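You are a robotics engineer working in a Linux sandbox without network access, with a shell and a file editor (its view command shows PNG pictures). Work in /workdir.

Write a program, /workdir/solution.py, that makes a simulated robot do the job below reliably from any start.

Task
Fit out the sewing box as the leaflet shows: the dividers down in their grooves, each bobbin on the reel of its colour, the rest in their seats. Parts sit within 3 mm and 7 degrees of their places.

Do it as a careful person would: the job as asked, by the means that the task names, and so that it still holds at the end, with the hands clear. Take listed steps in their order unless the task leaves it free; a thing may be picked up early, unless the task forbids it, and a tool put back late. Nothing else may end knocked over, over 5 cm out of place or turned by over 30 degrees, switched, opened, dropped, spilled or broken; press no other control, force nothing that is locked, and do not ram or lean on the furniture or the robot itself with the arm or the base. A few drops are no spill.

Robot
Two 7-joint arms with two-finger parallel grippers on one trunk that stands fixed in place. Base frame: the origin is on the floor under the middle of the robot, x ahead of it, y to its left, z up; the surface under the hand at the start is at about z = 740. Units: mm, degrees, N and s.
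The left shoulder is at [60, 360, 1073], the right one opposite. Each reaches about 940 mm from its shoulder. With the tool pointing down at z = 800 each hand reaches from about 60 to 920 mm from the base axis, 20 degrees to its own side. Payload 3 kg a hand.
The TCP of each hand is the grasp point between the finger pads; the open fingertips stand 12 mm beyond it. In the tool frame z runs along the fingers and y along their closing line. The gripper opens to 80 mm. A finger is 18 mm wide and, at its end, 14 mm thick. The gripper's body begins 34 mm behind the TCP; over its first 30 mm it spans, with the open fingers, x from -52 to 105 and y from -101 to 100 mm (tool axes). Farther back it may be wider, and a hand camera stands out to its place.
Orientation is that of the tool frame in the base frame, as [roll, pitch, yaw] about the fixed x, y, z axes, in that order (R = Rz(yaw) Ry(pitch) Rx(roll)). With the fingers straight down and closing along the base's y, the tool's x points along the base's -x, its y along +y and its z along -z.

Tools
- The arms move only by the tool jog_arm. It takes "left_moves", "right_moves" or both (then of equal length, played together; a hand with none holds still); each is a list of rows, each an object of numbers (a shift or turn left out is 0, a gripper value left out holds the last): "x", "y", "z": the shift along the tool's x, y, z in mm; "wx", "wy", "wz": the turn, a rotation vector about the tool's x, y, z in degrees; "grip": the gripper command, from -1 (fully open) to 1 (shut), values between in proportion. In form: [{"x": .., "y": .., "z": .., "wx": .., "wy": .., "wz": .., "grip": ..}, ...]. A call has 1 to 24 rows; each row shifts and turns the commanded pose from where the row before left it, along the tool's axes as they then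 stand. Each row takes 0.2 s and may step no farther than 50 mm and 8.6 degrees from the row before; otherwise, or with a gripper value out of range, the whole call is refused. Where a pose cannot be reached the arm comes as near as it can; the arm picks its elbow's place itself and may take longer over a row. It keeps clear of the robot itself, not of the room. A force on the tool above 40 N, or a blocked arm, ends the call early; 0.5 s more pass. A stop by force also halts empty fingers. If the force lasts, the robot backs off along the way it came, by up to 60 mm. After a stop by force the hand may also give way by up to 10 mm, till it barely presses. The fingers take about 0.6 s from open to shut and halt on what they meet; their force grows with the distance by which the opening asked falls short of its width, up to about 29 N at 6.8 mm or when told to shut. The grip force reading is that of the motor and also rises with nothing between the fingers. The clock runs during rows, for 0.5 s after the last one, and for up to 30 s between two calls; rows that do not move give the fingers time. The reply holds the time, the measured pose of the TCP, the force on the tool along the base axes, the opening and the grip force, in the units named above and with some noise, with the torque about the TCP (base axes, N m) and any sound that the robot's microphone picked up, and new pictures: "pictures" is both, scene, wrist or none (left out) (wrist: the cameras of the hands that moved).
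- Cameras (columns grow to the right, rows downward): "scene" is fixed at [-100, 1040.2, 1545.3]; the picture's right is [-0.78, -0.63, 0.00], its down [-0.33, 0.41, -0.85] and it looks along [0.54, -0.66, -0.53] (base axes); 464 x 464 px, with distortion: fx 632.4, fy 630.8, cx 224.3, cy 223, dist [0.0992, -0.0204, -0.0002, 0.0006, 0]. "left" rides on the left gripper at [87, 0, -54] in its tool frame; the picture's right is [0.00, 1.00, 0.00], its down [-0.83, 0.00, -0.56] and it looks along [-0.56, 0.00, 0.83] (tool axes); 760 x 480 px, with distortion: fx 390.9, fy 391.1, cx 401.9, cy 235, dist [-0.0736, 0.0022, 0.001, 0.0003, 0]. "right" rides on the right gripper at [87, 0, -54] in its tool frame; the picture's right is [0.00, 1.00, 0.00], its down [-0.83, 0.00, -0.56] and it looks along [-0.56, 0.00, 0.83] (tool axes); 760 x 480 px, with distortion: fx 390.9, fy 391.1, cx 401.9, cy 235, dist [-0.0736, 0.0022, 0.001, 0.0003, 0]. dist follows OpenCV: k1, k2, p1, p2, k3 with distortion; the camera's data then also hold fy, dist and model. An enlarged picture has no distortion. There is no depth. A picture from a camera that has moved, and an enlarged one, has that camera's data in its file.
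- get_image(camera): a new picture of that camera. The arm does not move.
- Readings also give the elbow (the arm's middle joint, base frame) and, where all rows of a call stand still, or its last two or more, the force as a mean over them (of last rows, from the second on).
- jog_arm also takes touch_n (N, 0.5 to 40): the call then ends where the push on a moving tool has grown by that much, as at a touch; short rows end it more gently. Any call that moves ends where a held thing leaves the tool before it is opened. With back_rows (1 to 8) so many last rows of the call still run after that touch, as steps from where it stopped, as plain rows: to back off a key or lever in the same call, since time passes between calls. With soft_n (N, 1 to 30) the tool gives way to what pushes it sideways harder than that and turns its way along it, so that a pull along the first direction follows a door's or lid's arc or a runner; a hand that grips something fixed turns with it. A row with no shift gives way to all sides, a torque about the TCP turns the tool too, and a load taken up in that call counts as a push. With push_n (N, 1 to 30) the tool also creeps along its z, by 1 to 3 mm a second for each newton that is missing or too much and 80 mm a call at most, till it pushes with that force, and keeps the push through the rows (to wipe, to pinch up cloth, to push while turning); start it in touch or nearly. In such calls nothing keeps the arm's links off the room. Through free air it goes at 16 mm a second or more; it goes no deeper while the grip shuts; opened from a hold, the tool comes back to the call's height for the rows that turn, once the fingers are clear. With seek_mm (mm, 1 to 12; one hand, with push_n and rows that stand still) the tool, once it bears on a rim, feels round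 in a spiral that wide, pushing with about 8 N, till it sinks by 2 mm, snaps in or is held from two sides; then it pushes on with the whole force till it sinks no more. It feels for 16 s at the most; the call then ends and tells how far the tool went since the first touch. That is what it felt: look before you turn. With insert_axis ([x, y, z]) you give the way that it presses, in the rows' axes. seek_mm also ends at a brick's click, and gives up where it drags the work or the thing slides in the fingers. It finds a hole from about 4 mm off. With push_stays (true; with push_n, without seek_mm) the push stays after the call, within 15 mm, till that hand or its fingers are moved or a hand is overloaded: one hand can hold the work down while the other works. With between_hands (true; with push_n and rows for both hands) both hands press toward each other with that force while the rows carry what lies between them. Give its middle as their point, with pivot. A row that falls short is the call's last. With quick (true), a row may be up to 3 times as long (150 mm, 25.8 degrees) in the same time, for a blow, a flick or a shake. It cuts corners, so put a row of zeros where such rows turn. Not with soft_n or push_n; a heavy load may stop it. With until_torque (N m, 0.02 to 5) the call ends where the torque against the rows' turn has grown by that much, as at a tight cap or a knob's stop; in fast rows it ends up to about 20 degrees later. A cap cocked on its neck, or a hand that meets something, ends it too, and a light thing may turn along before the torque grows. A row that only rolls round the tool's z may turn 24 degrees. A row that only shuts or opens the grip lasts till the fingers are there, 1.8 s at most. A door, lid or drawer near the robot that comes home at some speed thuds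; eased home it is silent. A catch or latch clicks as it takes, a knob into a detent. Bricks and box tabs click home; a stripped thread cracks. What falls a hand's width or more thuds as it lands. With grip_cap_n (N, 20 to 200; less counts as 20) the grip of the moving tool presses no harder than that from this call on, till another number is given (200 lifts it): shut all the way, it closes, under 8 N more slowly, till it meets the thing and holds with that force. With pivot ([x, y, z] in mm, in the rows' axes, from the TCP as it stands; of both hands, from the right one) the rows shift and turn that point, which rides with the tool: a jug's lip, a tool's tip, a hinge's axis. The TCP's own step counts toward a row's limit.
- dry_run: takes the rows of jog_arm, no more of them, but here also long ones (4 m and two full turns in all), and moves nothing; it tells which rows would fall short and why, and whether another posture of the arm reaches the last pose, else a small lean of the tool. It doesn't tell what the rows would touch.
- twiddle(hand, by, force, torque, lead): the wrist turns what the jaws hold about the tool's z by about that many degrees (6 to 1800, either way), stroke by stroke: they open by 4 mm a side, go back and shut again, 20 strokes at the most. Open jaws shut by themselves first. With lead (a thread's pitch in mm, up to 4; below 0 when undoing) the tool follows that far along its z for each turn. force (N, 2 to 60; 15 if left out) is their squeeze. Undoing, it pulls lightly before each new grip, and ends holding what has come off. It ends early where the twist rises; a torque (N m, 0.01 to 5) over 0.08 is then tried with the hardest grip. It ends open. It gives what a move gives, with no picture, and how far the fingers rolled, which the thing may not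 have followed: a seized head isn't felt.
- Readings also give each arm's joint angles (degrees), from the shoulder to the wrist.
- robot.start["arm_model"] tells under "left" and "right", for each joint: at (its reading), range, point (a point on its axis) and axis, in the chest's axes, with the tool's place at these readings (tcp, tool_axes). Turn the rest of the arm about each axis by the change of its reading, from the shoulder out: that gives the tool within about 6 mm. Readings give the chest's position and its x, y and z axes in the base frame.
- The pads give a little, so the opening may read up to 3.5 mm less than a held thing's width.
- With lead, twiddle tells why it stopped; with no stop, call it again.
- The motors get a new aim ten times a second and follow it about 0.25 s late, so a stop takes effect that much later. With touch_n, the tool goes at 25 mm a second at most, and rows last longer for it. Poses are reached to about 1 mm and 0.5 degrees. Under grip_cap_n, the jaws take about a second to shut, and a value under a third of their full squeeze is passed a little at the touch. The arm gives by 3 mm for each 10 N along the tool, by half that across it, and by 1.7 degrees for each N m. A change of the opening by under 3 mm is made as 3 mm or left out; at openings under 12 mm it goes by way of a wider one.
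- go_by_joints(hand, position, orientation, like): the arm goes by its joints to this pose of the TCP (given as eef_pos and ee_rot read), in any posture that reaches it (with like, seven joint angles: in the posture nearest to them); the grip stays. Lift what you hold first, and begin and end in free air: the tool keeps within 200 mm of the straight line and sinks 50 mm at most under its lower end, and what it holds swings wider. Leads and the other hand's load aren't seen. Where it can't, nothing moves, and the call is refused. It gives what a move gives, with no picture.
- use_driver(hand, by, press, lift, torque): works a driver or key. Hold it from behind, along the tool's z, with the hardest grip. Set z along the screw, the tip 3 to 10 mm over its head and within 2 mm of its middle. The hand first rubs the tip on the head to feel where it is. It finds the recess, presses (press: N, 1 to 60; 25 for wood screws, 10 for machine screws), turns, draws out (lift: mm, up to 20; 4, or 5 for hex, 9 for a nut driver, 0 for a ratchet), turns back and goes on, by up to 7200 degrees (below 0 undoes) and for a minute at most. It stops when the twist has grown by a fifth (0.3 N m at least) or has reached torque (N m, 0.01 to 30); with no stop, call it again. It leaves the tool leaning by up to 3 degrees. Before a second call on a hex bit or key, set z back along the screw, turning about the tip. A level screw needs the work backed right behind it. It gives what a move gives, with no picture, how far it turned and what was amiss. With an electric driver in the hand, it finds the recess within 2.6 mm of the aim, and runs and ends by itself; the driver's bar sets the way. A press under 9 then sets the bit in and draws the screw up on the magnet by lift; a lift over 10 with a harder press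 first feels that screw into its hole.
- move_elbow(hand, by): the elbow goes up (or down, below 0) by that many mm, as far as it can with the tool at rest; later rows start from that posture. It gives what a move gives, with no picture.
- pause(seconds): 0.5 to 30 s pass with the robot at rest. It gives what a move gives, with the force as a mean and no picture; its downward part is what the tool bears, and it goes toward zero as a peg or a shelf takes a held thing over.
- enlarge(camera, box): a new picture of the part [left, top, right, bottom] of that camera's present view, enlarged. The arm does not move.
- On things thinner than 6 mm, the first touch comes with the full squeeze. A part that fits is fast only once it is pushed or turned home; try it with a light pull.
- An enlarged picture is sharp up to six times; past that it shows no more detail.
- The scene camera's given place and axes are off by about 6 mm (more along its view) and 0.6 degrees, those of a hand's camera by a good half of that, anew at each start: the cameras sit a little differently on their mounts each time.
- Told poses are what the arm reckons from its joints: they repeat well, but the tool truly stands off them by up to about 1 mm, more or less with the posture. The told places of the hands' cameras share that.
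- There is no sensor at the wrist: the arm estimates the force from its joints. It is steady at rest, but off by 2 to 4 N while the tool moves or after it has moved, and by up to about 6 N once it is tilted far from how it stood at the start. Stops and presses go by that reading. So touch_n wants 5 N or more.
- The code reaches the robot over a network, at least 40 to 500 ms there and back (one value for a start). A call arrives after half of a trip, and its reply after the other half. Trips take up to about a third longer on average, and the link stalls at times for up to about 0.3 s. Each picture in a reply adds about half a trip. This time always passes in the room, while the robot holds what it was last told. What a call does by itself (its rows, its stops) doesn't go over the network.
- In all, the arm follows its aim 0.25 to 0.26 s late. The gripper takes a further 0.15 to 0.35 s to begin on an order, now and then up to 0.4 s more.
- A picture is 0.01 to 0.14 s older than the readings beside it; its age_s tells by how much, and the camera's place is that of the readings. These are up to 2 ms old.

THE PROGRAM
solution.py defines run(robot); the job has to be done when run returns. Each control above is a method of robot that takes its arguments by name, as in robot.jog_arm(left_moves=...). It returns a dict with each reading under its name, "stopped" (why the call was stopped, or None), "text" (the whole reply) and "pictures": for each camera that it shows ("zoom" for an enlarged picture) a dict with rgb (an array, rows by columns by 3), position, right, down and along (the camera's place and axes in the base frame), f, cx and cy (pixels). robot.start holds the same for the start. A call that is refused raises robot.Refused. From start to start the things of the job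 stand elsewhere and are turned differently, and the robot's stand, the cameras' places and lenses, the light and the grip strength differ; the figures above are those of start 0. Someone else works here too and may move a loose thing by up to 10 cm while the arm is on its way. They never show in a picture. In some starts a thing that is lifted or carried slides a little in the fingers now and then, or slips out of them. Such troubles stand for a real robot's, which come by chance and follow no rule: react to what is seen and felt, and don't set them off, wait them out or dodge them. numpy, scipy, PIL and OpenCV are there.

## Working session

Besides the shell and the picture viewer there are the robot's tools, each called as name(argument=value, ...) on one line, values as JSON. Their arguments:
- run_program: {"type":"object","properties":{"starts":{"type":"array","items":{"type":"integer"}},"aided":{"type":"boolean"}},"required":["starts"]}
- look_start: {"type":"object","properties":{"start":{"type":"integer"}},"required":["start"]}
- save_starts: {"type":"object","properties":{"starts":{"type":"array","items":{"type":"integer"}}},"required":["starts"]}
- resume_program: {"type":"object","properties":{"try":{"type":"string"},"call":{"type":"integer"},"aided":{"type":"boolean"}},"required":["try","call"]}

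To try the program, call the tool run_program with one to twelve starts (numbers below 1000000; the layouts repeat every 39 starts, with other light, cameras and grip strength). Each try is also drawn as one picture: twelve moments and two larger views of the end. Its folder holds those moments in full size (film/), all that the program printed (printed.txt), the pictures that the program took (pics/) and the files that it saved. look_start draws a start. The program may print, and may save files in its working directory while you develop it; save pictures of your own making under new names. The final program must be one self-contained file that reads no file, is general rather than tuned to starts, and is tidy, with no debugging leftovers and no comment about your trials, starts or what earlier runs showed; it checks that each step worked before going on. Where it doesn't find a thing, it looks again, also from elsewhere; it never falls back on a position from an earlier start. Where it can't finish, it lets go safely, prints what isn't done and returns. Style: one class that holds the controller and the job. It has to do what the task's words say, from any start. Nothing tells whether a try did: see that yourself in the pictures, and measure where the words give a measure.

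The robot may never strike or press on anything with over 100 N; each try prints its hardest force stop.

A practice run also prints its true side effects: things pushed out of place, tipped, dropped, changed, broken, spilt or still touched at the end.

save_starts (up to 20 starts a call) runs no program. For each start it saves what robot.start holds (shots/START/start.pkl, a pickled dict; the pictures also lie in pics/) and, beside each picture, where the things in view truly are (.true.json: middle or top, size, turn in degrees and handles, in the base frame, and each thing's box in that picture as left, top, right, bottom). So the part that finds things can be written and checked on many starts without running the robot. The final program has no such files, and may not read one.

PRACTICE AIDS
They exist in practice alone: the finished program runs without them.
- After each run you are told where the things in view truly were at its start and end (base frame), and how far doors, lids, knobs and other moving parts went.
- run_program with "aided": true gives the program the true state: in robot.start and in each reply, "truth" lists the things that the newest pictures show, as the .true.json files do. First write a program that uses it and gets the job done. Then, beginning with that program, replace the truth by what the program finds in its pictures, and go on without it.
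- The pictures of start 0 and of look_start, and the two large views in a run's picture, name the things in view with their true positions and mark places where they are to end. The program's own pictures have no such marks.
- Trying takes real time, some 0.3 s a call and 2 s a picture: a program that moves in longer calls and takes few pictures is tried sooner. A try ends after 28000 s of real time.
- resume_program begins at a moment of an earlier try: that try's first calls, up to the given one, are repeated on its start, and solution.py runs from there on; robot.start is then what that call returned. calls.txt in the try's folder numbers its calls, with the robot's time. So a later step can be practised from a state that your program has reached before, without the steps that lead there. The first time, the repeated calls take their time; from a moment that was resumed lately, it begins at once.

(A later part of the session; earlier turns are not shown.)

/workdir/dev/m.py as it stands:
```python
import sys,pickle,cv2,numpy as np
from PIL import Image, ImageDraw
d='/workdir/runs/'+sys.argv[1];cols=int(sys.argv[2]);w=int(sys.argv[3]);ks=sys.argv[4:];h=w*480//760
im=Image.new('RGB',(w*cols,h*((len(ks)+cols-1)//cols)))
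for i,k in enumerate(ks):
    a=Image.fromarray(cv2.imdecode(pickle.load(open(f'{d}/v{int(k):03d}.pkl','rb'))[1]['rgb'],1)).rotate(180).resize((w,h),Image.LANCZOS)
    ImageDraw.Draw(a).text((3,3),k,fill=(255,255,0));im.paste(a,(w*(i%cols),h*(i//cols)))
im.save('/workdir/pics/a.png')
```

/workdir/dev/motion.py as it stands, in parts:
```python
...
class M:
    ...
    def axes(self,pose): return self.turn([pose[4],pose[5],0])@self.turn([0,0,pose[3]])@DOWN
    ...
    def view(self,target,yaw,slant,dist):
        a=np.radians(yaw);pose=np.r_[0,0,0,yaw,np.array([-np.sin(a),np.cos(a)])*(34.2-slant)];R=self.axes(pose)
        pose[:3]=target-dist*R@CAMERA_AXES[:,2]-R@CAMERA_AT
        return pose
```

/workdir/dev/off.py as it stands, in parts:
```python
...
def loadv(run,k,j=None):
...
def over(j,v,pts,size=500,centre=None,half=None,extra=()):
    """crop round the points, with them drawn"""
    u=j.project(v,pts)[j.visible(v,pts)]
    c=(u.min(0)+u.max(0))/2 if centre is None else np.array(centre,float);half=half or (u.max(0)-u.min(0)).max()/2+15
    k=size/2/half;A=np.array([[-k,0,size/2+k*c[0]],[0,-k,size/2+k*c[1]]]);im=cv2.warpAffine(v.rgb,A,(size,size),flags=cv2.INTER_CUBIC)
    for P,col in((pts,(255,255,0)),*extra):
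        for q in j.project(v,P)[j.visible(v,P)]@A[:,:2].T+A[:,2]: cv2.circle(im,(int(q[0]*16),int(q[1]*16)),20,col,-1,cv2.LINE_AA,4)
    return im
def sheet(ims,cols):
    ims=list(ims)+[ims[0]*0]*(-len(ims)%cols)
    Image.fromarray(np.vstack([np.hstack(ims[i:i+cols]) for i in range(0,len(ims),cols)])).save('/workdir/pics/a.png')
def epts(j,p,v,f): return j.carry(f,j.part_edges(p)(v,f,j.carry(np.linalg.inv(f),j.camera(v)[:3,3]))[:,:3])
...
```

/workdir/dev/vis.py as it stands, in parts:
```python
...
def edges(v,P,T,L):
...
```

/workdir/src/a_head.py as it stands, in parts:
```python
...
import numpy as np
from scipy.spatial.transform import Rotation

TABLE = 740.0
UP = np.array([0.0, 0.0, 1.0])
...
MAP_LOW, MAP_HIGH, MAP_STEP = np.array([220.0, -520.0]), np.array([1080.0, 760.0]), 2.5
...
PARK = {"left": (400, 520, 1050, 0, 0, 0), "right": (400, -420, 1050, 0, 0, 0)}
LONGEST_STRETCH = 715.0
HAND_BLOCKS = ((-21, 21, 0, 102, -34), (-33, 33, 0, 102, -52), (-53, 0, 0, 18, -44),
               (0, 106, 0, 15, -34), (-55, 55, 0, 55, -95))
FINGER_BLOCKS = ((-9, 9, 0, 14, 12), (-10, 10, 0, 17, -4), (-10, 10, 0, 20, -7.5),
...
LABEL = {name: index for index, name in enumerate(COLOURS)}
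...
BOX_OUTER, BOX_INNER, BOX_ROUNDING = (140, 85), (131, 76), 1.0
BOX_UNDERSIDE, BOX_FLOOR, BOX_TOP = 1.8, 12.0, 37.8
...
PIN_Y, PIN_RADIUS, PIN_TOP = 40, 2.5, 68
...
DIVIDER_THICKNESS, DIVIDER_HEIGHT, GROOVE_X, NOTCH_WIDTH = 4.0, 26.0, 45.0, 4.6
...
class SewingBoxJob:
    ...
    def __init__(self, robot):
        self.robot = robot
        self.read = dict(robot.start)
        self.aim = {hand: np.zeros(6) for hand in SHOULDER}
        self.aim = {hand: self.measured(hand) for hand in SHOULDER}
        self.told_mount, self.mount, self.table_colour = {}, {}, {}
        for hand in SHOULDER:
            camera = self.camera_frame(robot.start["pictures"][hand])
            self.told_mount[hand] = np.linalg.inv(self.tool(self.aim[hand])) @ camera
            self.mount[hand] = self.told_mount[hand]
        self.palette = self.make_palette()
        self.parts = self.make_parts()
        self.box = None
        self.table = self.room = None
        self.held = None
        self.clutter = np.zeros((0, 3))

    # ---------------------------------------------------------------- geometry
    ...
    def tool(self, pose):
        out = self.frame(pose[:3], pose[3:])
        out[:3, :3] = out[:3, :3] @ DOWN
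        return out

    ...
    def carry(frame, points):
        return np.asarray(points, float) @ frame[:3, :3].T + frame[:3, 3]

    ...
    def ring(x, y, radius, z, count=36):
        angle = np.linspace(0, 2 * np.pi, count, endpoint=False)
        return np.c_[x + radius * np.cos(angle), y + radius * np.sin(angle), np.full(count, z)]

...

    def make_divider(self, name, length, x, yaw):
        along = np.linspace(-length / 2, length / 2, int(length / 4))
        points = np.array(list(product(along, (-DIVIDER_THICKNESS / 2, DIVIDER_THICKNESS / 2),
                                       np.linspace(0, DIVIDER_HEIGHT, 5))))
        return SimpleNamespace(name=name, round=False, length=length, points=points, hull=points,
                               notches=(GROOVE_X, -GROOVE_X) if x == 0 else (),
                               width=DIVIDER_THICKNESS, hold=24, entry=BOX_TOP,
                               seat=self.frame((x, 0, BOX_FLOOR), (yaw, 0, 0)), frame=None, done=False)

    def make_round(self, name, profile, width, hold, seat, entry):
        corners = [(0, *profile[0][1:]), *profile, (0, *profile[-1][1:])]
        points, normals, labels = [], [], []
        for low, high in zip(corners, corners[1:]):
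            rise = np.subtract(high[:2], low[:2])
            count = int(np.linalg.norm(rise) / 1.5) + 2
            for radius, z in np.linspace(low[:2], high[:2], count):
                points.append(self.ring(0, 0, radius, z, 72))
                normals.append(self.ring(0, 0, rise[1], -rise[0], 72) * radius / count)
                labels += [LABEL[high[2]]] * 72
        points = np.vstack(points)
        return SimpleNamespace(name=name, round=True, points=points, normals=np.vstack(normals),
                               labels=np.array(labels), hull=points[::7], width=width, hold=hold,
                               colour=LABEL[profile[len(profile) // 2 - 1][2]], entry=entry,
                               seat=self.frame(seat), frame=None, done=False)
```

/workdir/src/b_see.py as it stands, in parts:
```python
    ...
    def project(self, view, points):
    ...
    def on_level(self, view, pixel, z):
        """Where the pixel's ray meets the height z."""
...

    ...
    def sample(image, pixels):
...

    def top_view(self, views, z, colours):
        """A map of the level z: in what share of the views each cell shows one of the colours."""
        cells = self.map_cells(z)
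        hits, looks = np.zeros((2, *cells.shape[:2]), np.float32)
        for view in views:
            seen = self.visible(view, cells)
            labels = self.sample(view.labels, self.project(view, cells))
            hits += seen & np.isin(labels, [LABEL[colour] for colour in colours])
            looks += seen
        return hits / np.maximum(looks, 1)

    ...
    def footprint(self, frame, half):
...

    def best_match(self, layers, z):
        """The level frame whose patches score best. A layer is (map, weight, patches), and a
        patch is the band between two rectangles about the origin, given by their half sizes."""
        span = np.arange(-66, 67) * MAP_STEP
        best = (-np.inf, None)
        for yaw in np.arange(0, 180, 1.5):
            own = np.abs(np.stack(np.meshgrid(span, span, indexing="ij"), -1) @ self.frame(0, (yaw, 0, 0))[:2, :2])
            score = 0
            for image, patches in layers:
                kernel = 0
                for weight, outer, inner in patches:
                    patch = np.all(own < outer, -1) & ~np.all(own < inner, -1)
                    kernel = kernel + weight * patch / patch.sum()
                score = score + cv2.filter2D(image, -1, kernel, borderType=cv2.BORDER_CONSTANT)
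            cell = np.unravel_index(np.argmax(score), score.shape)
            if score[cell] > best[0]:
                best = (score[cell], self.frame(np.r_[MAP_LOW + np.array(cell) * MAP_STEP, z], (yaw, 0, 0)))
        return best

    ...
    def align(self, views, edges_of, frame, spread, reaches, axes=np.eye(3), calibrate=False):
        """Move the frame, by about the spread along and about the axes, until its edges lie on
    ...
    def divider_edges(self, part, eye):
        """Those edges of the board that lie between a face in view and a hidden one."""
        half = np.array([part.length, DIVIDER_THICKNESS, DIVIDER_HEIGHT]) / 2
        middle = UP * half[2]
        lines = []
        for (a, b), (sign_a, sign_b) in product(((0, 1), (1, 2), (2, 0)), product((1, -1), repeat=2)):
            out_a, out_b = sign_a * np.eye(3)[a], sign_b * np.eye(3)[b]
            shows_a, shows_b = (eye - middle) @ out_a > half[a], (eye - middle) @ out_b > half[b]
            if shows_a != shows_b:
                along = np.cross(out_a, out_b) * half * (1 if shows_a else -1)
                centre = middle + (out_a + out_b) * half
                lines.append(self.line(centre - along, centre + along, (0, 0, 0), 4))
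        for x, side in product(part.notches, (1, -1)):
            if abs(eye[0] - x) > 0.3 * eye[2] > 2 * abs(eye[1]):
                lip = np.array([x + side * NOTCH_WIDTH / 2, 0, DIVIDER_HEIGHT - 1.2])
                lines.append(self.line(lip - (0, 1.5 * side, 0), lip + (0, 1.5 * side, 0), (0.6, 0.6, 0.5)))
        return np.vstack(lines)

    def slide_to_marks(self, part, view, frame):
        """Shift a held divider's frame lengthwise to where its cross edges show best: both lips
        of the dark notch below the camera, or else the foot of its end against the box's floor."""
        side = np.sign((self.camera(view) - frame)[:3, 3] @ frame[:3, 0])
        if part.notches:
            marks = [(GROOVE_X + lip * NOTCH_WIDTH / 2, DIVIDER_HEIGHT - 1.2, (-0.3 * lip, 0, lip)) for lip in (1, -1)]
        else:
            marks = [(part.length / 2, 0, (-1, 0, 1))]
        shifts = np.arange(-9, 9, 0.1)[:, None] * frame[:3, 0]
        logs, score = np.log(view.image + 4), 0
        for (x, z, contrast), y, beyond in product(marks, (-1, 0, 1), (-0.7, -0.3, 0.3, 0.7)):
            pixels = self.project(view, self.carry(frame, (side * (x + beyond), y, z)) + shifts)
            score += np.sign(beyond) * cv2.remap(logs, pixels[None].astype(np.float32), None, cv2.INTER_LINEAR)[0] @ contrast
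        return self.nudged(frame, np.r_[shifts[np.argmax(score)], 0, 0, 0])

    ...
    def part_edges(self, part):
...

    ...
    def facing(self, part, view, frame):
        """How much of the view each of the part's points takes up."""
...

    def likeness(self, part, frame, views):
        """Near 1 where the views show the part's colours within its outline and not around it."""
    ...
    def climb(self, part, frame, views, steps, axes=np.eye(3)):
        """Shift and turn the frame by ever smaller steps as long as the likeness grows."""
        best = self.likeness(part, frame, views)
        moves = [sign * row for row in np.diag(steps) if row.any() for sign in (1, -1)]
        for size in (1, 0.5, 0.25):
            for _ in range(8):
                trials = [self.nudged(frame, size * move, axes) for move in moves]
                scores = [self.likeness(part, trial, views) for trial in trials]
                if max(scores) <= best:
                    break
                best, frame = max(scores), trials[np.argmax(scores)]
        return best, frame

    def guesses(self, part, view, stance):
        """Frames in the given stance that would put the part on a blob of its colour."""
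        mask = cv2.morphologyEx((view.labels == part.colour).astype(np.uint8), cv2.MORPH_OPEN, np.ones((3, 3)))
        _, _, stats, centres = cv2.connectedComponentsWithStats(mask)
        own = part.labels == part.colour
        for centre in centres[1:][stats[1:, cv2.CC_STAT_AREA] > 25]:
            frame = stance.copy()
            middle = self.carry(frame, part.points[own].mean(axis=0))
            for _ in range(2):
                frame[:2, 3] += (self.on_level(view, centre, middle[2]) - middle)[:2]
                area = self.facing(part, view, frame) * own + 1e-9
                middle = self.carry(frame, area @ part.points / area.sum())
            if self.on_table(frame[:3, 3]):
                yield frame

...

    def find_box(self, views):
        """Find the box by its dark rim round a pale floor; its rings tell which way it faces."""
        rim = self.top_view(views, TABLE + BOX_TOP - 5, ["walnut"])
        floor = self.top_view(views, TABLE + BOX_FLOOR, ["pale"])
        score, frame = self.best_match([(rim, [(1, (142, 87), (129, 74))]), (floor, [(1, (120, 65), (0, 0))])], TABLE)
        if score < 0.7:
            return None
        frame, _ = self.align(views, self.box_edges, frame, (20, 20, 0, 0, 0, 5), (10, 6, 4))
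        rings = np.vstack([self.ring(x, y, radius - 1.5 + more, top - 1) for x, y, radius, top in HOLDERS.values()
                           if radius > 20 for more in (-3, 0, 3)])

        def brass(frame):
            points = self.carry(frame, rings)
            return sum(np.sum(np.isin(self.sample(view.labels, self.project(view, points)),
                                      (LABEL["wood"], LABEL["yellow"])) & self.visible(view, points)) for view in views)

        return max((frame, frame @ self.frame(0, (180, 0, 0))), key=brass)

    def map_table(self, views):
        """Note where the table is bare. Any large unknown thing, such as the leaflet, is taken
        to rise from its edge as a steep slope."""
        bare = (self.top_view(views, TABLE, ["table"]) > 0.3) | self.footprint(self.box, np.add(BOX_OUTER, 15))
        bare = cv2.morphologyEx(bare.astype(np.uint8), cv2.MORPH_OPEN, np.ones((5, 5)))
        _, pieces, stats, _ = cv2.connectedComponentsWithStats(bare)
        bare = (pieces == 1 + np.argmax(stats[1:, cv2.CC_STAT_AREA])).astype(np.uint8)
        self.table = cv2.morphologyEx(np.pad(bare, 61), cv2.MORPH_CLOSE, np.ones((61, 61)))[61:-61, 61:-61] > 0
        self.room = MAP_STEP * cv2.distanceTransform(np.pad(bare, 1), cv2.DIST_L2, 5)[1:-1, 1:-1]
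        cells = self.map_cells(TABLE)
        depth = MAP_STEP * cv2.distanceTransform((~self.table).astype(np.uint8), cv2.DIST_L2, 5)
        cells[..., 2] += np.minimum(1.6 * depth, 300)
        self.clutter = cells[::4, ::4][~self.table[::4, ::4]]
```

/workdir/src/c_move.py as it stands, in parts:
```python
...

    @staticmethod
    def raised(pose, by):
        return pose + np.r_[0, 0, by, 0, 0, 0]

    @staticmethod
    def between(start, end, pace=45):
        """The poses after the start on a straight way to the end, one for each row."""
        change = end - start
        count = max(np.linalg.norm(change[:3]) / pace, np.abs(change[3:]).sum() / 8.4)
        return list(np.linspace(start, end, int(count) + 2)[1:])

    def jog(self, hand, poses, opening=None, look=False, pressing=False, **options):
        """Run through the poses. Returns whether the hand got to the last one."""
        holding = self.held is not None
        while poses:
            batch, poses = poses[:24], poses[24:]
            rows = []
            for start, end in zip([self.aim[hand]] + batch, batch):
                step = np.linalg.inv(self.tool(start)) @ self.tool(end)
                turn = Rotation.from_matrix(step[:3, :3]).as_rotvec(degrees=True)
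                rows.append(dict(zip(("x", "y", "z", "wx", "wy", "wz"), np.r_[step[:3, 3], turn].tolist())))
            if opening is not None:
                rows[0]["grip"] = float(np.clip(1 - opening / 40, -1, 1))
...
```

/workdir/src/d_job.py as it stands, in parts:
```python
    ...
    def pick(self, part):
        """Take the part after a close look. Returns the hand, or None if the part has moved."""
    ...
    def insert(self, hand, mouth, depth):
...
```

run_program(starts=[4,9,11,18], aided=true)

```text
start 4: the program ran to its end; ended at 565 s after 221 calls; force stops 0; side effects: none; picture: runs/019_start4/film.png
truly, at the start (base frame, mm): sewing box middle [647.0, 210.0, 774.0], turned 3.0 degrees; long divider middle [591.0, 439.0, 759.0], turned 16.0 degrees; short divider middle [600.0, 404.0, 759.0], turned 16.0 degrees; short divider middle [610.0, 370.0, 759.0], turned 16.0 degrees; red cotton reel middle [624.0, 71.0, 760.0], turned 63.0 degrees; red bobbin middle [715.0, 38.0, 746.0], turned 110.0 degrees; yellow cotton reel middle [808.0, -153.0, 760.0], turned 20.0 degrees; yellow bobbin middle [700.0, -47.0, 746.0], turned -36.0 degrees; green cotton reel middle [415.0, -115.0, 760.0], turned 44.0 degrees; green bobbin middle [747.0, -60.0, 746.0], turned -62.0 degrees; blue cotton reel middle [789.0, 10.0, 760.0], turned 28.0 degrees; blue bobbin middle [666.0, 0.0, 746.0], turned -51.0 degrees; purple cotton reel middle [773.0, 80.0, 760.0], turned 67.0 degrees; purple bobbin middle [651.0, -354.0, 746.0], turned 139.0 degrees; needle tube middle [673.0, -99.0, 772.0], turned 14.0 degrees; round tape measure middle [549.0, -152.0, 750.0], turned -129.0 degrees
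truly, at the end (base frame, mm): sewing box middle [646.0, 211.0, 774.0], turned 4.0 degrees; long divider middle [646.0, 211.0, 765.0], turned 4.0 degrees; short divider middle [602.0, 208.0, 765.0], turned -86.0 degrees; short divider middle [691.0, 214.0, 765.0], turned -86.0 degrees; red cotton reel middle [535.0, 243.0, 772.0], turned 82.0 degrees; red bobbin middle [536.0, 244.0, 798.0], turned 129.0 degrees; yellow cotton reel middle [576.0, 247.0, 772.0], turned 79.0 degrees; yellow bobbin middle [577.0, 246.0, 798.0], turned -77.0 degrees; green cotton reel middle [624.0, 249.0, 772.0], turned 84.0 degrees; green bobbin middle [624.0, 249.0, 798.0], turned 61.0 degrees; blue cotton reel middle [711.0, 255.0, 772.0], turned -158.0 degrees; blue bobbin middle [712.0, 255.0, 798.0], turned -32.0 degrees; purple cotton reel middle [753.0, 258.0, 772.0], turned 80.0 degrees; purple bobbin middle [753.0, 257.0, 798.0], turned 132.0 degrees; needle tube middle [664.0, 252.0, 784.0], turned 43.0 degrees; round tape measure middle [562.0, 167.0, 762.0], turned -25.0 degrees
#18 survey [646.2  210.21 739.16   0.     0.     3.48] []
#39 SLID first short divider [ 5.2 -0.  -1. ] 1
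#101 SLID blue reel [-2.4 -0.3 -0.1] 0
#162 set_aside
#221 end 564.6 cpu 23

start 9: the program ran to its end; ended at 703 s after 272 calls; force stops 0; side effects: none; picture: runs/019_start9/film.png
truly, at the start (base frame, mm): sewing box middle [674.0, 134.0, 774.0], turned -91.0 degrees; long divider middle [722.0, 437.0, 759.0], turned -30.0 degrees; short divider middle [704.0, 406.0, 759.0], turned -30.0 degrees; short divider middle [686.0, 375.0, 759.0], turned -30.0 degrees; red cotton reel middle [864.0, -223.0, 760.0], turned 93.0 degrees; red bobbin middle [495.0, 120.0, 746.0], turned -142.0 degrees; yellow cotton reel middle [744.0, -114.0, 760.0], turned 111.0 degrees; yellow bobbin middle [448.0, 70.0, 746.0], turned -130.0 degrees; green cotton reel middle [819.0, -94.0, 760.0], turned 13.0 degrees; green bobbin middle [507.0, 22.0, 746.0], turned 93.0 degrees; blue cotton reel middle [585.0, -43.0, 760.0], turned 152.0 degrees; blue bobbin middle [747.0, -341.0, 746.0], turned -169.0 degrees; purple cotton reel middle [831.0, 141.0, 760.0], turned 96.0 degrees; purple bobbin middle [710.0, -238.0, 746.0], turned 101.0 degrees; needle tube middle [770.0, -196.0, 772.0], turned 152.0 degrees; round tape measure middle [678.0, -181.0, 750.0], turned -154.0 degrees
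truly, at the end (base frame, mm): sewing box middle [674.0, 134.0, 774.0], turned -91.0 degrees; long divider middle [674.0, 134.0, 765.0], turned -91.0 degrees; short divider middle [675.0, 179.0, 765.0], turned -2.0 degrees; short divider middle [672.0, 89.0, 765.0], turned -1.0 degrees; red cotton reel middle [717.0, 242.0, 772.0], turned -99.0 degrees; red bobbin middle [717.0, 242.0, 798.0], turned -118.0 degrees; yellow cotton reel middle [716.0, 201.0, 772.0], turned 85.0 degrees; yellow bobbin middle [716.0, 201.0, 798.0], turned -101.0 degrees; green cotton reel middle [715.0, 153.0, 772.0], turned -148.0 degrees; green bobbin middle [715.0, 152.0, 798.0], turned 117.0 degrees; blue cotton reel middle [713.0, 65.0, 772.0], turned 121.0 degrees; blue bobbin middle [713.0, 66.0, 798.0], turned -135.0 degrees; purple cotton reel middle [711.0, 24.0, 772.0], turned -176.0 degrees; purple bobbin middle [712.0, 24.0, 798.0], turned 129.0 degrees; needle tube middle [714.0, 112.0, 784.0], turned -4.0 degrees; round tape measure middle [638.0, 224.0, 762.0], turned 40.0 degrees
#18 survey [674.34 133.92 740.02  -0.    -0.   -91.4 ] []
#69 set_aside
#92 set_aside
#115 set_aside
#155 find_again
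#272 end 703.2 cpu 27

start 11: the program ran to its end; ended at 204 s after 58 calls; force stops 0; side effects: none; picture: runs/019_start11/film.png
truly, at the start (base frame, mm): sewing box middle [522.0, 308.0, 774.0], turned -8.0 degrees; long divider middle [575.0, 526.0, 759.0], turned -8.0 degrees; short divider middle [570.0, 490.0, 759.0], turned -8.0 degrees; short divider middle [565.0, 455.0, 759.0], turned -8.0 degrees; red cotton reel middle [699.0, 89.0, 760.0], turned -174.0 degrees; red bobbin middle [535.0, 51.0, 746.0], turned 3.0 degrees; yellow cotton reel middle [765.0, -148.0, 760.0], turned 41.0 degrees; yellow bobbin middle [695.0, -184.0, 746.0], turned -78.0 degrees; green cotton reel middle [538.0, 6.0, 760.0], turned -146.0 degrees; green bobbin middle [684.0, 171.0, 746.0], turned 24.0 degrees; blue cotton reel middle [631.0, -57.0, 760.0], turned 133.0 degrees; blue bobbin middle [527.0, 107.0, 746.0], turned 145.0 degrees; purple cotton reel middle [474.0, -4.0, 760.0], turned 73.0 degrees; purple bobbin middle [753.0, 26.0, 746.0], turned -135.0 degrees; needle tube middle [755.0, 88.0, 772.0], turned 8.0 degrees; round tape measure middle [602.0, 51.0, 750.0], turned -127.0 degrees
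truly, at the end (base frame, mm): sewing box middle [522.0, 308.0, 774.0], turned -8.0 degrees; long divider middle [522.0, 308.0, 765.0], turned -8.0 degrees; short divider middle [477.0, 315.0, 765.0], turned 82.0 degrees; short divider middle [564.0, 457.0, 759.0], turned -8.0 degrees; red cotton reel middle [699.0, 89.0, 760.0], turned -174.0 degrees; red bobbin middle [535.0, 51.0, 746.0], turned 3.0 degrees; yellow cotton reel middle [765.0, -148.0, 760.0], turned 41.0 degrees; yellow bobbin middle [695.0, -184.0, 746.0], turned -78.0 degrees; green cotton reel middle [538.0, 6.0, 760.0], turned -146.0 degrees; green bobbin middle [684.0, 171.0, 746.0], turned 24.0 degrees; blue cotton reel middle [631.0, -57.0, 760.0], turned 133.0 degrees; purple cotton reel middle [474.0, -4.0, 760.0], turned 73.0 degrees; purple bobbin middle [753.0, 26.0, 746.0], turned -135.0 degrees; needle tube middle [755.0, 88.0, 772.0], turned 8.0 degrees; round tape measure middle [602.0, 51.0, 750.0], turned -127.0 degrees; tomato pincushion middle [458.0, -196.0, 762.0], turned -140.0 degrees
#19 survey [521.91 307.17 739.8    0.     0.    -7.84] []
#52   ! row 3 (left hand): the held thing left the tool; the commanded pose is now the measured one []
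#52 second short divider it slipped out of the fingers
#52 from [565. 454.] at [551. 446. 854.  -4.  -0.   0.]
#55 {'centre': [564.0, 457.0, 759.0], 'yaw': -8.0, 'tilt': 12}
#56 {'centre': [564.0, 457.0, 759.0], 'yaw': -8.0, 'tilt': 12}
#56 second short divider False 28 s
not done: second short divider
#58 end 203.3 cpu 16

start 18: the program ran to its end; ended at 637 s after 232 calls; force stops 0; side effects: none; picture: runs/019_start18/film.png
truly, at the start (base frame, mm): sewing box middle [636.0, 234.0, 774.0], turned -85.0 degrees; long divider middle [659.0, 502.0, 759.0], turned 19.0 degrees; short divider middle [671.0, 468.0, 759.0], turned 19.0 degrees; short divider middle [683.0, 434.0, 759.0], turned 19.0 degrees; red cotton reel middle [445.0, -23.0, 760.0], turned -161.0 degrees; red bobbin middle [809.0, 33.0, 746.0], turned -112.0 degrees; yellow cotton reel middle [789.0, -61.0, 760.0], turned -19.0 degrees; yellow bobbin middle [773.0, 227.0, 746.0], turned 14.0 degrees; green cotton reel middle [756.0, 45.0, 760.0], turned -17.0 degrees; green bobbin middle [481.0, 94.0, 746.0], turned -125.0 degrees; blue cotton reel middle [661.0, 26.0, 760.0], turned 133.0 degrees; blue bobbin middle [498.0, 157.0, 746.0], turned -18.0 degrees; purple cotton reel middle [617.0, -175.0, 760.0], turned -106.0 degrees; purple bobbin middle [792.0, 278.0, 746.0], turned 151.0 degrees; needle tube middle [529.0, -33.0, 772.0], turned -124.0 degrees; round tape measure middle [647.0, -60.0, 750.0], turned 13.0 degrees
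truly, at the end (base frame, mm): sewing box middle [636.0, 234.0, 774.0], turned -85.0 degrees; long divider middle [636.0, 234.0, 765.0], turned -85.0 degrees; short divider middle [632.0, 278.0, 765.0], turned 5.0 degrees; short divider middle [640.0, 189.0, 765.0], turned -175.0 degrees; red cotton reel middle [667.0, 345.0, 772.0], turned 129.0 degrees; red bobbin middle [668.0, 346.0, 798.0], turned 113.0 degrees; yellow cotton reel middle [671.0, 304.0, 772.0], turned 126.0 degrees; yellow bobbin middle [671.0, 304.0, 798.0], turned -1.0 degrees; green cotton reel middle [675.0, 257.0, 772.0], turned -63.0 degrees; green bobbin middle [675.0, 257.0, 798.0], turned -106.0 degrees; blue cotton reel middle [681.0, 169.0, 772.0], turned 93.0 degrees; blue bobbin middle [682.0, 169.0, 798.0], turned -13.0 degrees; purple cotton reel middle [685.0, 128.0, 772.0], turned -128.0 degrees; purple bobbin middle [685.0, 128.0, 798.0], turned 161.0 degrees; needle tube middle [678.0, 216.0, 784.0], turned -114.0 degrees; round tape measure middle [591.0, 318.0, 762.0], turned 23.0 degrees
#19 survey [636.13 233.91 739.77   0.     0.   -85.35] []
#31 insert failed
#68 SLID second short divider [ 6.8  0.2 -0.6] 0
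#75 find_again
#164 find_again
#232 end 636.5 cpu 22
```

```bash
cd /workdir; ls runs/019_start11/v05*; python3 dev/m.py 019_start11 2 700 55 56; grep -B12 -A12 "insert False" runs/019_start18/log.txt | cut -c1-170
```

```text
runs/019_start11/v055.pkl
runs/019_start11/v056.pkl
#26 t109.2 l n23 {'touch_n': 12} p[716.6, 239.7, 802.4] r[-179.8, 0.2, 94.5] F[-1.7, -1.2, 2.3] T[0.19, -0.11, 0.34] w3.5 row 19 (left hand): touch 
      squared 0.4
#27 t112.0 l n10  p[635.4, 233.4, 847.1] r[179.9, 0.2, 95.0] F[0.3, -0.4, 1.5] T[0.1, -0.02, 0.16] w3.5  
      true [-0.68 -0.43 -0.72] 0
      align check_held [ 0.    0.05 -0.   -0.   -0.   -0.12] 0.79
      align check_held [-0.03 -0.05  0.    0.    0.    0.02] 0.79
      fit [-0.23  0.    0.    0.    0.   -0.1 ]
      align check_box [-0.21  0.69  0.    0.    0.   -0.05] 0.98
#28 t113.4 l n2  p[635.3, 234.9, 804.9] r[-180.0, 0.1, 94.7] F[1.1, -0.4, 1.1] T[0.1, 0.15, 0.12] w3.5  
#29 t115.0 l n4  p[636.4, 234.7, 805.0] r[-180.0, 0.1, 94.7] F[1.0, -1.7, 0.3] T[0.18, 0.03, 0.07] w3.1  
#30 t120.0 l n21  p[635.6, 234.7, 797.8] r[-180.0, 0.1, 94.7] F[1.2, -0.2, 0.5] T[0.06, 0.02, 0.17] w3.1  
#31 t123.2 l n12 {'touch_n': 8} p[636.0, 234.4, 780.0] r[-180.0, 0.1, 94.7] F[1.2, -0.2, 1.3] T[0.17, -0.08, 0.28] w3.1 row 12 (left hand): touch 
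      insert False from [-0.19  0.48 28.4   0.1   0.1   0.14] to [0.07 0.06 3.4  0.1  0.1  0.14]
    insert failed
#32 t126.0 l n10  p[716.1, 241.2, 831.6] r[-180.0, 0.1, 94.7] F[-0.3, -0.7, 0.1] T[0.16, -0.02, 0.27] w3.1  
#33 t130.3 l n23 {'touch_n': 12} p[716.9, 240.9, 805.8] r[-179.9, 0.1, 94.7] F[-0.4, -0.5, 0.6] T[0.12, -0.19, 0.25] w3.1 row 18 (left hand): touch 
#34 t131.7 l n1  p[715.9, 240.9, 805.8] r[-180.0, 0.1, 94.7] F[-0.3, -0.2, 0.5] T[0.21, -0.12, 0.23] w12.2  
#35 t132.9 l n2  p[715.7, 240.6, 802.2] r[180.0, 0.1, 94.2] F[-0.4, -0.5, 0.3] T[0.15, -0.18, 0.37] w12.2  
#36 t134.1 l n1  p[715.6, 240.6, 802.1] r[180.0, 0.1, 94.2] F[-0.5, -0.5, 0.5] T[0.15, -0.18, 0.39] w3.5  
      squared -0.3
#37 t136.9 l n10  p[635.4, 234.9, 847.1] r[-179.6, 0.3, 94.3] F[0.6, -0.8, 0.8] T[0.2, -0.02, 0.27] w3.5  
      true [-0.92 -0.37 -0.42] 1
      align check_held [-0.    0.15  0.   -0.   -0.   -0.1 ] 0.79
      align check_held [-0.01  0.01  0.   -0.    0.   -0.04] 0.86
      fit [ 0.19  0.16 -0.   -0.   -0.   -0.14]
```

View /workdir/pics/a.png

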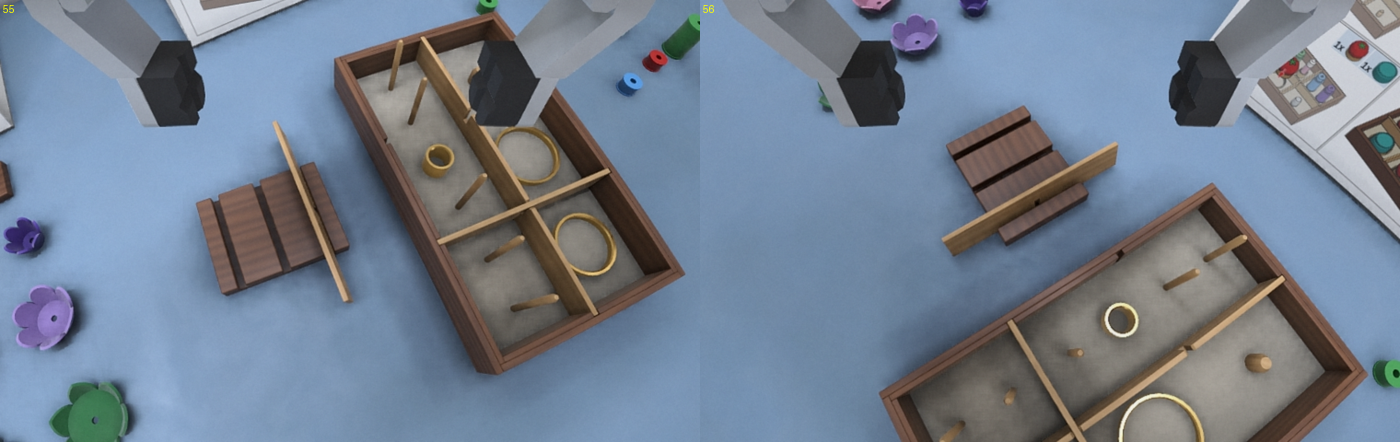

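```bash
cd /workdir; grep -B5 -A8 "SLID blue" runs/019_start4/log.txt | cut -c1-150; grep -B8 "left the tool" runs/019_start11/log.txt | cut -c1-150
```

```text
#98 t290.1 l n1  p[789.7, 10.6, 777.5] r[-179.9, -10.1, 0.2] F[2.1, 1.1, 0.5] T[-0.14, 0.14, 0.1] w25.9  
#99 t291.2 l n2  p[789.7, 9.1, 822.4] r[-180.0, -10.2, 0.2] F[1.8, 1.9, 1.0] T[-0.1, 0.22, -0.03] w25.9  
#100 t296.7 l n24  p[711.8, 255.8, 859.5] r[-179.9, -10.4, 173.5] F[-0.5, 0.6, 0.4] T[-0.11, -0.1, 0.17] w25.9  
#101 t297.9 l n3  p[711.8, 255.6, 858.8] r[-179.9, -10.3, 173.4] F[0.0, 1.7, -0.1] T[-0.23, 0.0, 0.18] w25.9  
      true [-2.35 -0.29 -0.12] 0
    SLID blue reel [-2.4 -0.3 -0.1] 0
      align check_held [-0.97 -0.09  0.67  0.14 -0.35  0.  ] 0.91
      fit [-0.97 -0.09  0.67  0.14 -0.35  0.  ]
      align check_box [-0.69 -0.2   0.    0.    0.    0.01] 0.6
#102 t299.1 l n2  p[710.1, 255.5, 848.7] r[-179.9, -10.3, 173.9] F[-0.3, 2.6, -1.6] T[-0.3, 0.15, 0.22] w25.9  
#103 t304.3 l n22 {'touch_n': 7} p[710.1, 255.4, 789.8] r[180.0, -10.3, 173.9] F[-0.2, 1.8, 1.3] T[-0.15, 0.09, 0.12] w25.9 row 22 (left hand): touch 
      insert True from [ -0.08   0.13  59.2   -0.21   0.22 170.01] to [ -0.08   0.09   0.3   -0.22   0.08 169.99]
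#104 t305.5 l n1  p[709.6, 255.4, 789.7] r[-179.9, -10.3, 173.9] F[0.3, 2.6, 0.0] T[-0.24, 0.16, 0.13] w32.7  
#105 t306.8 l n3  p[709.8, 255.8, 849.8] r[-179.9, -10.3, 173.9] F[0.7, 0.6, 0.4] T[-0.06, 0.12, 0.08] w32.7  
===== second short divider 46
      plan second short divider left [545.25 455.63 770.    -9.     0.     0.  ]
#47 t175.9 l n17  p[525.8, 458.3, 889.9] r[-179.9, -0.1, 170.9] F[0.1, -1.5, -1.1] T[0.15, 0.01, -0.03] w60.1  
      align pinpoint [ 0.23 -1.27  0.    0.    0.    0.59] 1.0
#48 t178.3 l n3  p[545.2, 456.5, 815.6] r[-179.8, 0.0, 171.4] F[-0.1, -1.3, -0.4] T[0.13, 0.19, -0.04] w18.7  
#49 t181.4 l n11 {'touch_n': 8} p[545.5, 457.1, 770.1] r[-179.8, 0.0, 171.4] F[-0.4, -1.2, -0.2] T[0.12, 0.0, -0.02] w18.7  
#50 t183.0 l n1  p[545.5, 457.0, 770.2] r[-179.8, 0.0, 171.4] F[-0.4, -1.0, -0.4] T[0.11, -0.01, -0.02] w3.3  
#51 t184.5 l n2  p[544.5, 456.4, 815.6] r[-179.8, 0.0, 171.4] F[0.7, -1.1, -2.3] T[0.11, 0.09, -0.12] w3.3  
#52 t186.2 l n17  p[550.7, 446.2, 853.8] r[180.0, 0.1, 176.4] F[0.4, -1.9, -1.3] T[0.2, 0.09, 0.06] w0.0 row 3 (left hand): the held thing left the to
      ! row 3 (left hand): the held thing left the tool; the commanded pose is now the measured one []
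```

```bash
cd /workdir; python3 -c "import scipy,cv2,sys;print(scipy.__version__,cv2.__version__,sys.version)"
cp -r src src_v2; python3 dev/m.py 017_start2 2 700 29 30
```

```text
1.16.1 4.12.0 3.13.15 (main, Aug  5 2026, 12:25:43) [GCC 15.3.0]
```

View /workdir/pics/a.png

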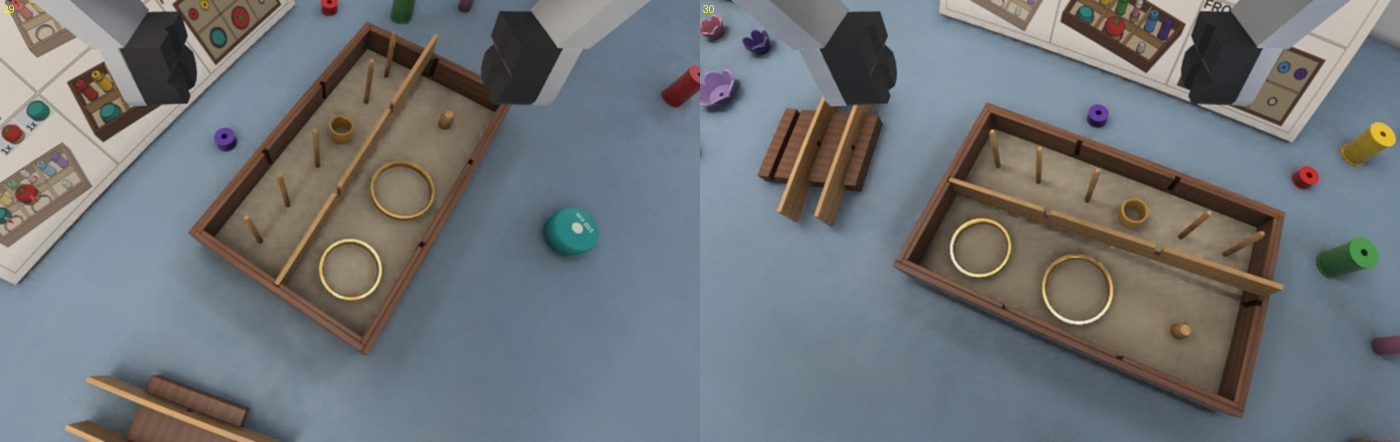

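```bash
cd /workdir; python3 - <<'E'
def sub(f,a,b,n=1):
    s=open(f).read(); assert s.count(a)>=1,(f,a); open(f,'w').write(s.replace(a,b) if n==0 else s.replace(a,b,n))
def cut(f,a,b,new):
    s=open(f).read(); i=s.index(a); k=s.index(b,i) if b else len(s); open(f,'w').write(s[:i]+new+s[k:])
A,B,C,D=['src/'+x for x in('a_head.py','b_see.py','c_move.py','d_job.py')]
# ---------------- head
sub(A,"from scipy.spatial.transform","from scipy.spatial import KDTree\nfrom scipy.spatial.transform")
sub(A,"LONGEST_STRETCH = 715.0\n","LONGEST_STRETCH = 715.0\nHANDOVER = (480, 60, 920)\n")
sub(A,'''        self.clutter = np.zeros((0, 3))
''','''        self.clutter = np.zeros((0, 3))
''')
cut(A,"    @staticmethod\n    def nudged","    @staticmethod\n    def heading",'''    @staticmethod
    def nudged(frame, step, axes=np.eye(3), pivot=(0, 0, 0)):
        """The frame shifted along the axes by step[:3] and turned about them by step[3:],
        round a point of its own."""
        out = frame.copy()
        out[:3, :3] = cv2.Rodrigues(np.radians(axes @ step[3:]))[0] @ frame[:3, :3]
        out[:3, 3] += axes @ step[:3] + (frame - out)[:3, :3] @ pivot
        return out

    def turned(self, part, frame, turn):
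        """The part's frame after a turn about its middle and its own axes."""
        return self.nudged(frame, np.r_[0, 0, 0, turn], frame[:3, :3], part.middle)

    @staticmethod
    def angles(axes):
        return Rotation.from_matrix(axes[:3, :3]).as_euler("ZYX", degrees=True)

    @staticmethod
    def tilt(frame):
        return np.degrees(np.arccos(np.clip(frame[2, 2], -1, 1)))

''')
cut(A,"    def make_divider","",'''    def make_divider(self, name, length, x, yaw):
        half = np.array([length, DIVIDER_THICKNESS, DIVIDER_HEIGHT]) / 2
        points, normals = [], []
        for axis, sign in product(range(3), (1, -1)):
            steps = [np.linspace(-size, size, int(size) + 1) for size in half]
            steps[axis] = [sign * half[axis]]
            points += product(*steps)
            normals += [sign * np.eye(3)[axis]] * (len(points) - len(normals))
        hull = list(product(np.linspace(-half[0], half[0], 60), (-half[1], half[1]), (0, half[2], 2 * half[2])))
        return SimpleNamespace(
            name=name, round=False, length=length, long=x == 0, middle=UP * half[2],
            points=np.array(points) + UP * half[2], normals=np.array(normals), hull=np.array(hull),
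            labels=np.full(len(points), LABEL["wood"]), width=DIVIDER_THICKNESS, hold=24, entry=BOX_TOP,
            seat=self.frame((x, 0, BOX_FLOOR), (yaw, 0, 0)), frame=None, done=False)

    def make_round(self, name, profile, width, hold, seat, entry):
        corners = [(0, *profile[0][1:]), *profile, (0, *profile[-1][1:])]
        points, normals, labels = [], [], []
        for low, high in zip(corners, corners[1:]):
            rise = np.subtract(high[:2], low[:2])
            count = int(np.linalg.norm(rise) / 1.5) + 2
            for radius, z in np.linspace(low[:2], high[:2], count):
                points.append(self.ring(0, 0, radius, z, 72))
                normals.append(self.ring(0, 0, rise[1], -rise[0], 72) * radius / count)
                labels += [LABEL[high[2]]] * 72
        points = np.vstack(points)
        return SimpleNamespace(
            name=name, round=True, either_way=entry == PIN_TOP, middle=UP * profile[-1][1] / 2,
            points=points, normals=np.vstack(normals), hull=points[::7], labels=np.array(labels),
            colour=LABEL[profile[len(profile) // 2 - 1][2]], width=width, hold=hold, entry=entry,
            seat=self.frame(seat), frame=None, done=False)
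''')
# ---------------- see
sub(B,'''    def top_view(self, views, z, colours):''','''    def top_view(self, views, z, colours, fewest=1):''')
sub(B,"return hits / np.maximum(looks, 1)","return hits / np.maximum(looks, fewest)")
sub(B,'''A layer is (map, weight, patches), and a
        patch is the band between two rectangles about the origin, given by their half sizes."""''','''A layer is (map, patches); a patch is
        a weight and the half sizes of two rectangles about the origin, between which it lies."""''')
sub(B,"for x, side in product(part.notches, (1, -1)):","for x, side in product((GROOVE_X, -GROOVE_X) * part.long, (1, -1)):")
sub(B,"if abs(eye[0] - x) > 0.3 * eye[2] > 2 * abs(eye[1]):","if abs(eye[0] - x) > 0.3 * eye[2] > 2 * abs(eye[1]):")
sub(B,"        if part.notches:\n","        if part.long:\n")
sub(B,"trials = [self.nudged(frame, size * move, axes) for move in moves]","trials = [self.nudged(frame, size * move, axes, part.middle) for move in moves]")
cut(B,"    def guesses","    def find_box",'''    def guesses(self, part, view, stances):
        """Frames in the given stances that would put the part on a blob of its colour."""
        mask = cv2.morphologyEx((view.labels == part.colour).astype(np.uint8), cv2.MORPH_OPEN, np.ones((3, 3)))
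        _, _, stats, centres = cv2.connectedComponentsWithStats(mask)
        own = part.labels == part.colour
        for centre, stance in product(centres[1:][stats[1:, cv2.CC_STAT_AREA] > 25], stances):
            frame = stance.copy()
            middle = self.carry(frame, part.points[own].mean(axis=0))
            for _ in range(2):
                frame[:2, 3] += (self.on_level(view, centre, middle[2]) - middle)[:2]
                area = self.facing(part, view, frame) * own + 1e-9
                middle = self.carry(frame, area @ part.points / area.sum())
            if abs(frame[1, 3]) < 520 and self.sample(self.table.T, (frame[:2, 3] - MAP_LOW) / MAP_STEP):
                yield frame

    def best_guess(self, part, scored, views, steps):
        """Improve the best few of the scored frames; returns the best likeness and its frame."""
        chosen = []
        for score, frame in sorted(scored, key=lambda item: -item[0]):
            if score > 0.15 and len(chosen) < 6 and all(np.abs(frame - other).max() > 0.9 and (
                    np.linalg.norm(frame - other) > 10 or frame[:3, 2] @ other[:3, 2] < 0.5) for other in chosen):
                chosen.append(frame)
        return max((self.climb(part, frame, views, steps) for frame in chosen),
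                   key=lambda item: item[0], default=(0, None))

    def find_round(self, part, views):
        """The likeness and frame of a round part that stands on the table."""
        scored = [(self.likeness(part, frame, [view]), frame) for view in views
                  for frame in self.guesses(part, view, [self.frame((0, 0, TABLE))])]
        return self.best_guess(part, scored, views, (4, 4, 0, 0, 0, 0))

    def find_fallen_round(self, part, views):
        """The likeness and frame of a round part that may lie anyhow and on anything."""
        stances = []
        for angles, level in product([(0, 0, 0), (0, 180, 0), *product(range(0, 360, 45), [90], [0])], (0, 14, 30, 50)):
            stances.append(self.frame(0, angles))
            stances[-1][2, 3] = TABLE + level - self.carry(stances[-1], part.hull)[:, 2].min()
        scored = [(self.likeness(part, frame, views), frame) for view in views for frame in self.guesses(part, view, stances)]
        score, frame = self.best_guess(part, scored, views, (3, 3, 3, 12, 12, 12))
        if frame is not None and part.either_way and self.tilt(frame) > 90:
            frame = self.turned(part, frame, (180, 0, 0))
        return score, frame

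    def find_dividers(self, parts, views):
        """Find dividers that stand on edge by the streaks of their top edges."""
        top = TABLE + 6 + DIVIDER_HEIGHT
        free = (cv2.erode(self.table.astype(np.uint8), np.ones((13, 13))) > 0) & ~self.footprint(self.box, BOX_OUTER)
        streaks = self.top_view(views, top - 3, ["wood"]) ** 2 * free
        for part in parts:
            half = part.length / 2
            patches = ((1, (half, 2), (0, 0)), (-0.6, (half, 16), (999, 7)), (-0.4, (half + 25, 2), (half + 5, 999)))
            score, frame = self.best_match([(streaks, patches)], top - DIVIDER_HEIGHT)
            part.frame = frame if score > 0.3 else None
            streaks[self.footprint(frame, (half + 10, 10))] = 0

    def find_fallen_divider(self, part, views):
        """The likeness and frame of a divider that may lie anyhow. It is sought where all views
        agree on wood; its notches tell its top from its foot."""
        levels = TABLE + np.arange(2, 82, 5)
        solid = np.array([self.top_view(views, z, ["wood"], 2.5) for z in levels]) ** 3
        for other in self.parts:
            if not other.round and other is not part and other.frame is not None:
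                solid[levels < other.frame[2, 3] + DIVIDER_HEIGHT + 12] *= ~self.footprint(other.frame, (other.length / 2 + 6, 8))
        half = part.length / 2
        patches = ((0.7, (half, 2), (0, 0)), (0.3, (half, 12), (0, 0)), (-0.3, (half + 25, 4), (half + 5, 999)))
        _, level = self.best_match([(solid.max(axis=0) * self.table, patches)], 0)
        line = np.linspace(-half, half, 40)[:, None] * [1, 0, 0]

        def filled(frame):
            points = self.carry(frame, line)
            cells = np.rint(np.c_[(points[:, 2] - levels[0]) / 5, (points[:, :2] - MAP_LOW) / MAP_STEP]).astype(int)
            return np.sum(solid[tuple(np.clip(cells, 0, np.array(solid.shape) - 1).T)] * (cells[:, 0] >= 0))

        axis = max((level @ self.frame(UP * z, (0, pitch, 0)) for z in levels for pitch in range(-30, 31, 2)), key=filled)
        rolled = [self.turned(part, axis @ self.frame(-part.middle), (roll, 0, 0)) for roll in (0, 45, 90, 135)]
        score, frame = max((self.climb(part, frame, views, (6, 4, 4, 16, 2, 2), frame[:3, :3]) for frame in rolled),
                           key=lambda item: item[0])
        frame = self.align(views, self.part_edges(part), frame, (3, 2, 2, 6, 1, 1), (5, 3, 2), frame[:3, :3])[0]
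        notches = np.array(list(product((GROOVE_X, -GROOVE_X), [0], range(16, 25)) if part.long else product([0], [0], range(2, 11))))

        def blocked(frame):
            points = self.carry(frame, notches)
            return sum(np.sum(self.sample(view.labels, self.project(view, points)) == LABEL["wood"]) for view in views)

        flipped = self.turned(part, frame, (180, 0, 0))
        return score, min((frame, flipped), key=lambda frame: blocked(frame) - 3 * frame[2, 2])

''')
sub(B,'''        self.clutter = cells[::4, ::4][~self.table[::4, ::4]]
''','''        self.clutter = cells[::4, ::4][~self.table[::4, ::4]]
''')
E
cat > dev/t12.py <<'E'
import sys;sys.path.insert(0,'/workdir/dev')
from off import *
o=[]
for run,ks,name in(('017_start2',(29,30),'long divider'),('019_start11',(55,56),'second short divider')):
    j,v=loadv(run,ks[0]);vs=[v]+[loadv(run,k,j)[1] for k in ks[1:]];p=j.P[name]
    t=time.time();s,f=j.find_fallen_divider(p,vs);print(run,round(s,2),j.carry(f,p.middle),j.angles(f),round(time.time()-t,1))
    o+=[over(j,v,epts(j,p,v,f),380) for v in vs]
sheet(o,4)
E
python3 dev/t12.py
```

```text
Traceback (most recent call last):
  File "/workdir/dev/t12.py", line 6, in <module>
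    t=time.time();s,f=j.find_fallen_divider(p,vs);print(run,round(s,2),j.carry(f,p.middle),j.angles(f),round(time.time()-t,1))
                      ~~~~~~~~~~~~~~~~~~~~~^^^^^^
  File "core", line 571, in find_fallen_divider
TypeError: unsupported operand type(s) for *: 'float' and 'NoneType'
```

View /workdir/pics/a.png

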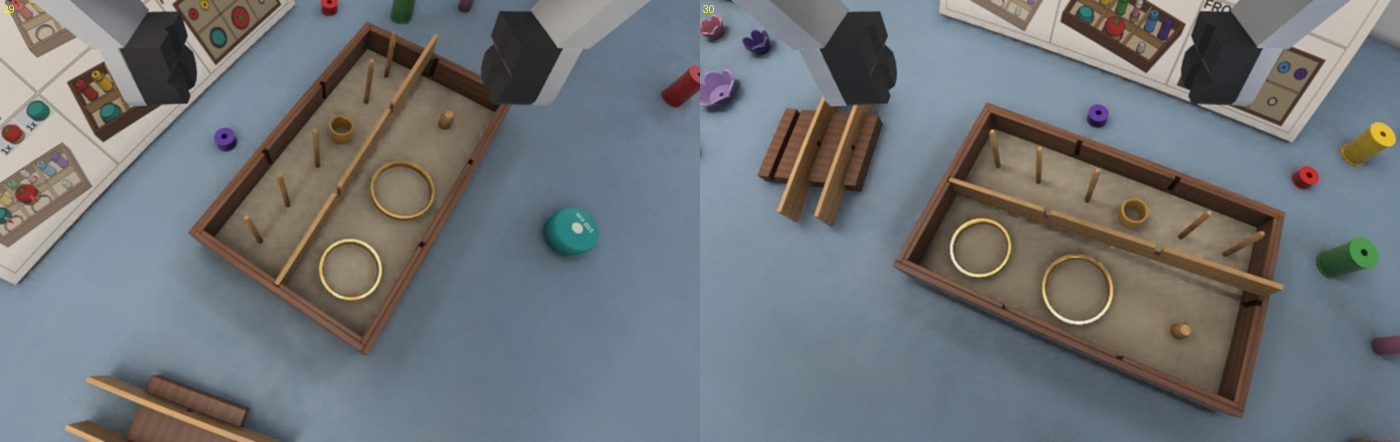

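```bash
cd /workdir; sed -i 's/p=j.P\[name\]/p=j.P[name]\n    if j.table is None: j.table=np.ones((344,512),bool)/' dev/t12.py; python3 dev/t12.py
```

```text
017_start2 0.91 [636.1  131.82 777.25] [92.63  5.49 -9.15] 2.9
019_start11 0.84 [565.29 456.65 757.09] [171.55   0.13   6.33] 2.7
```

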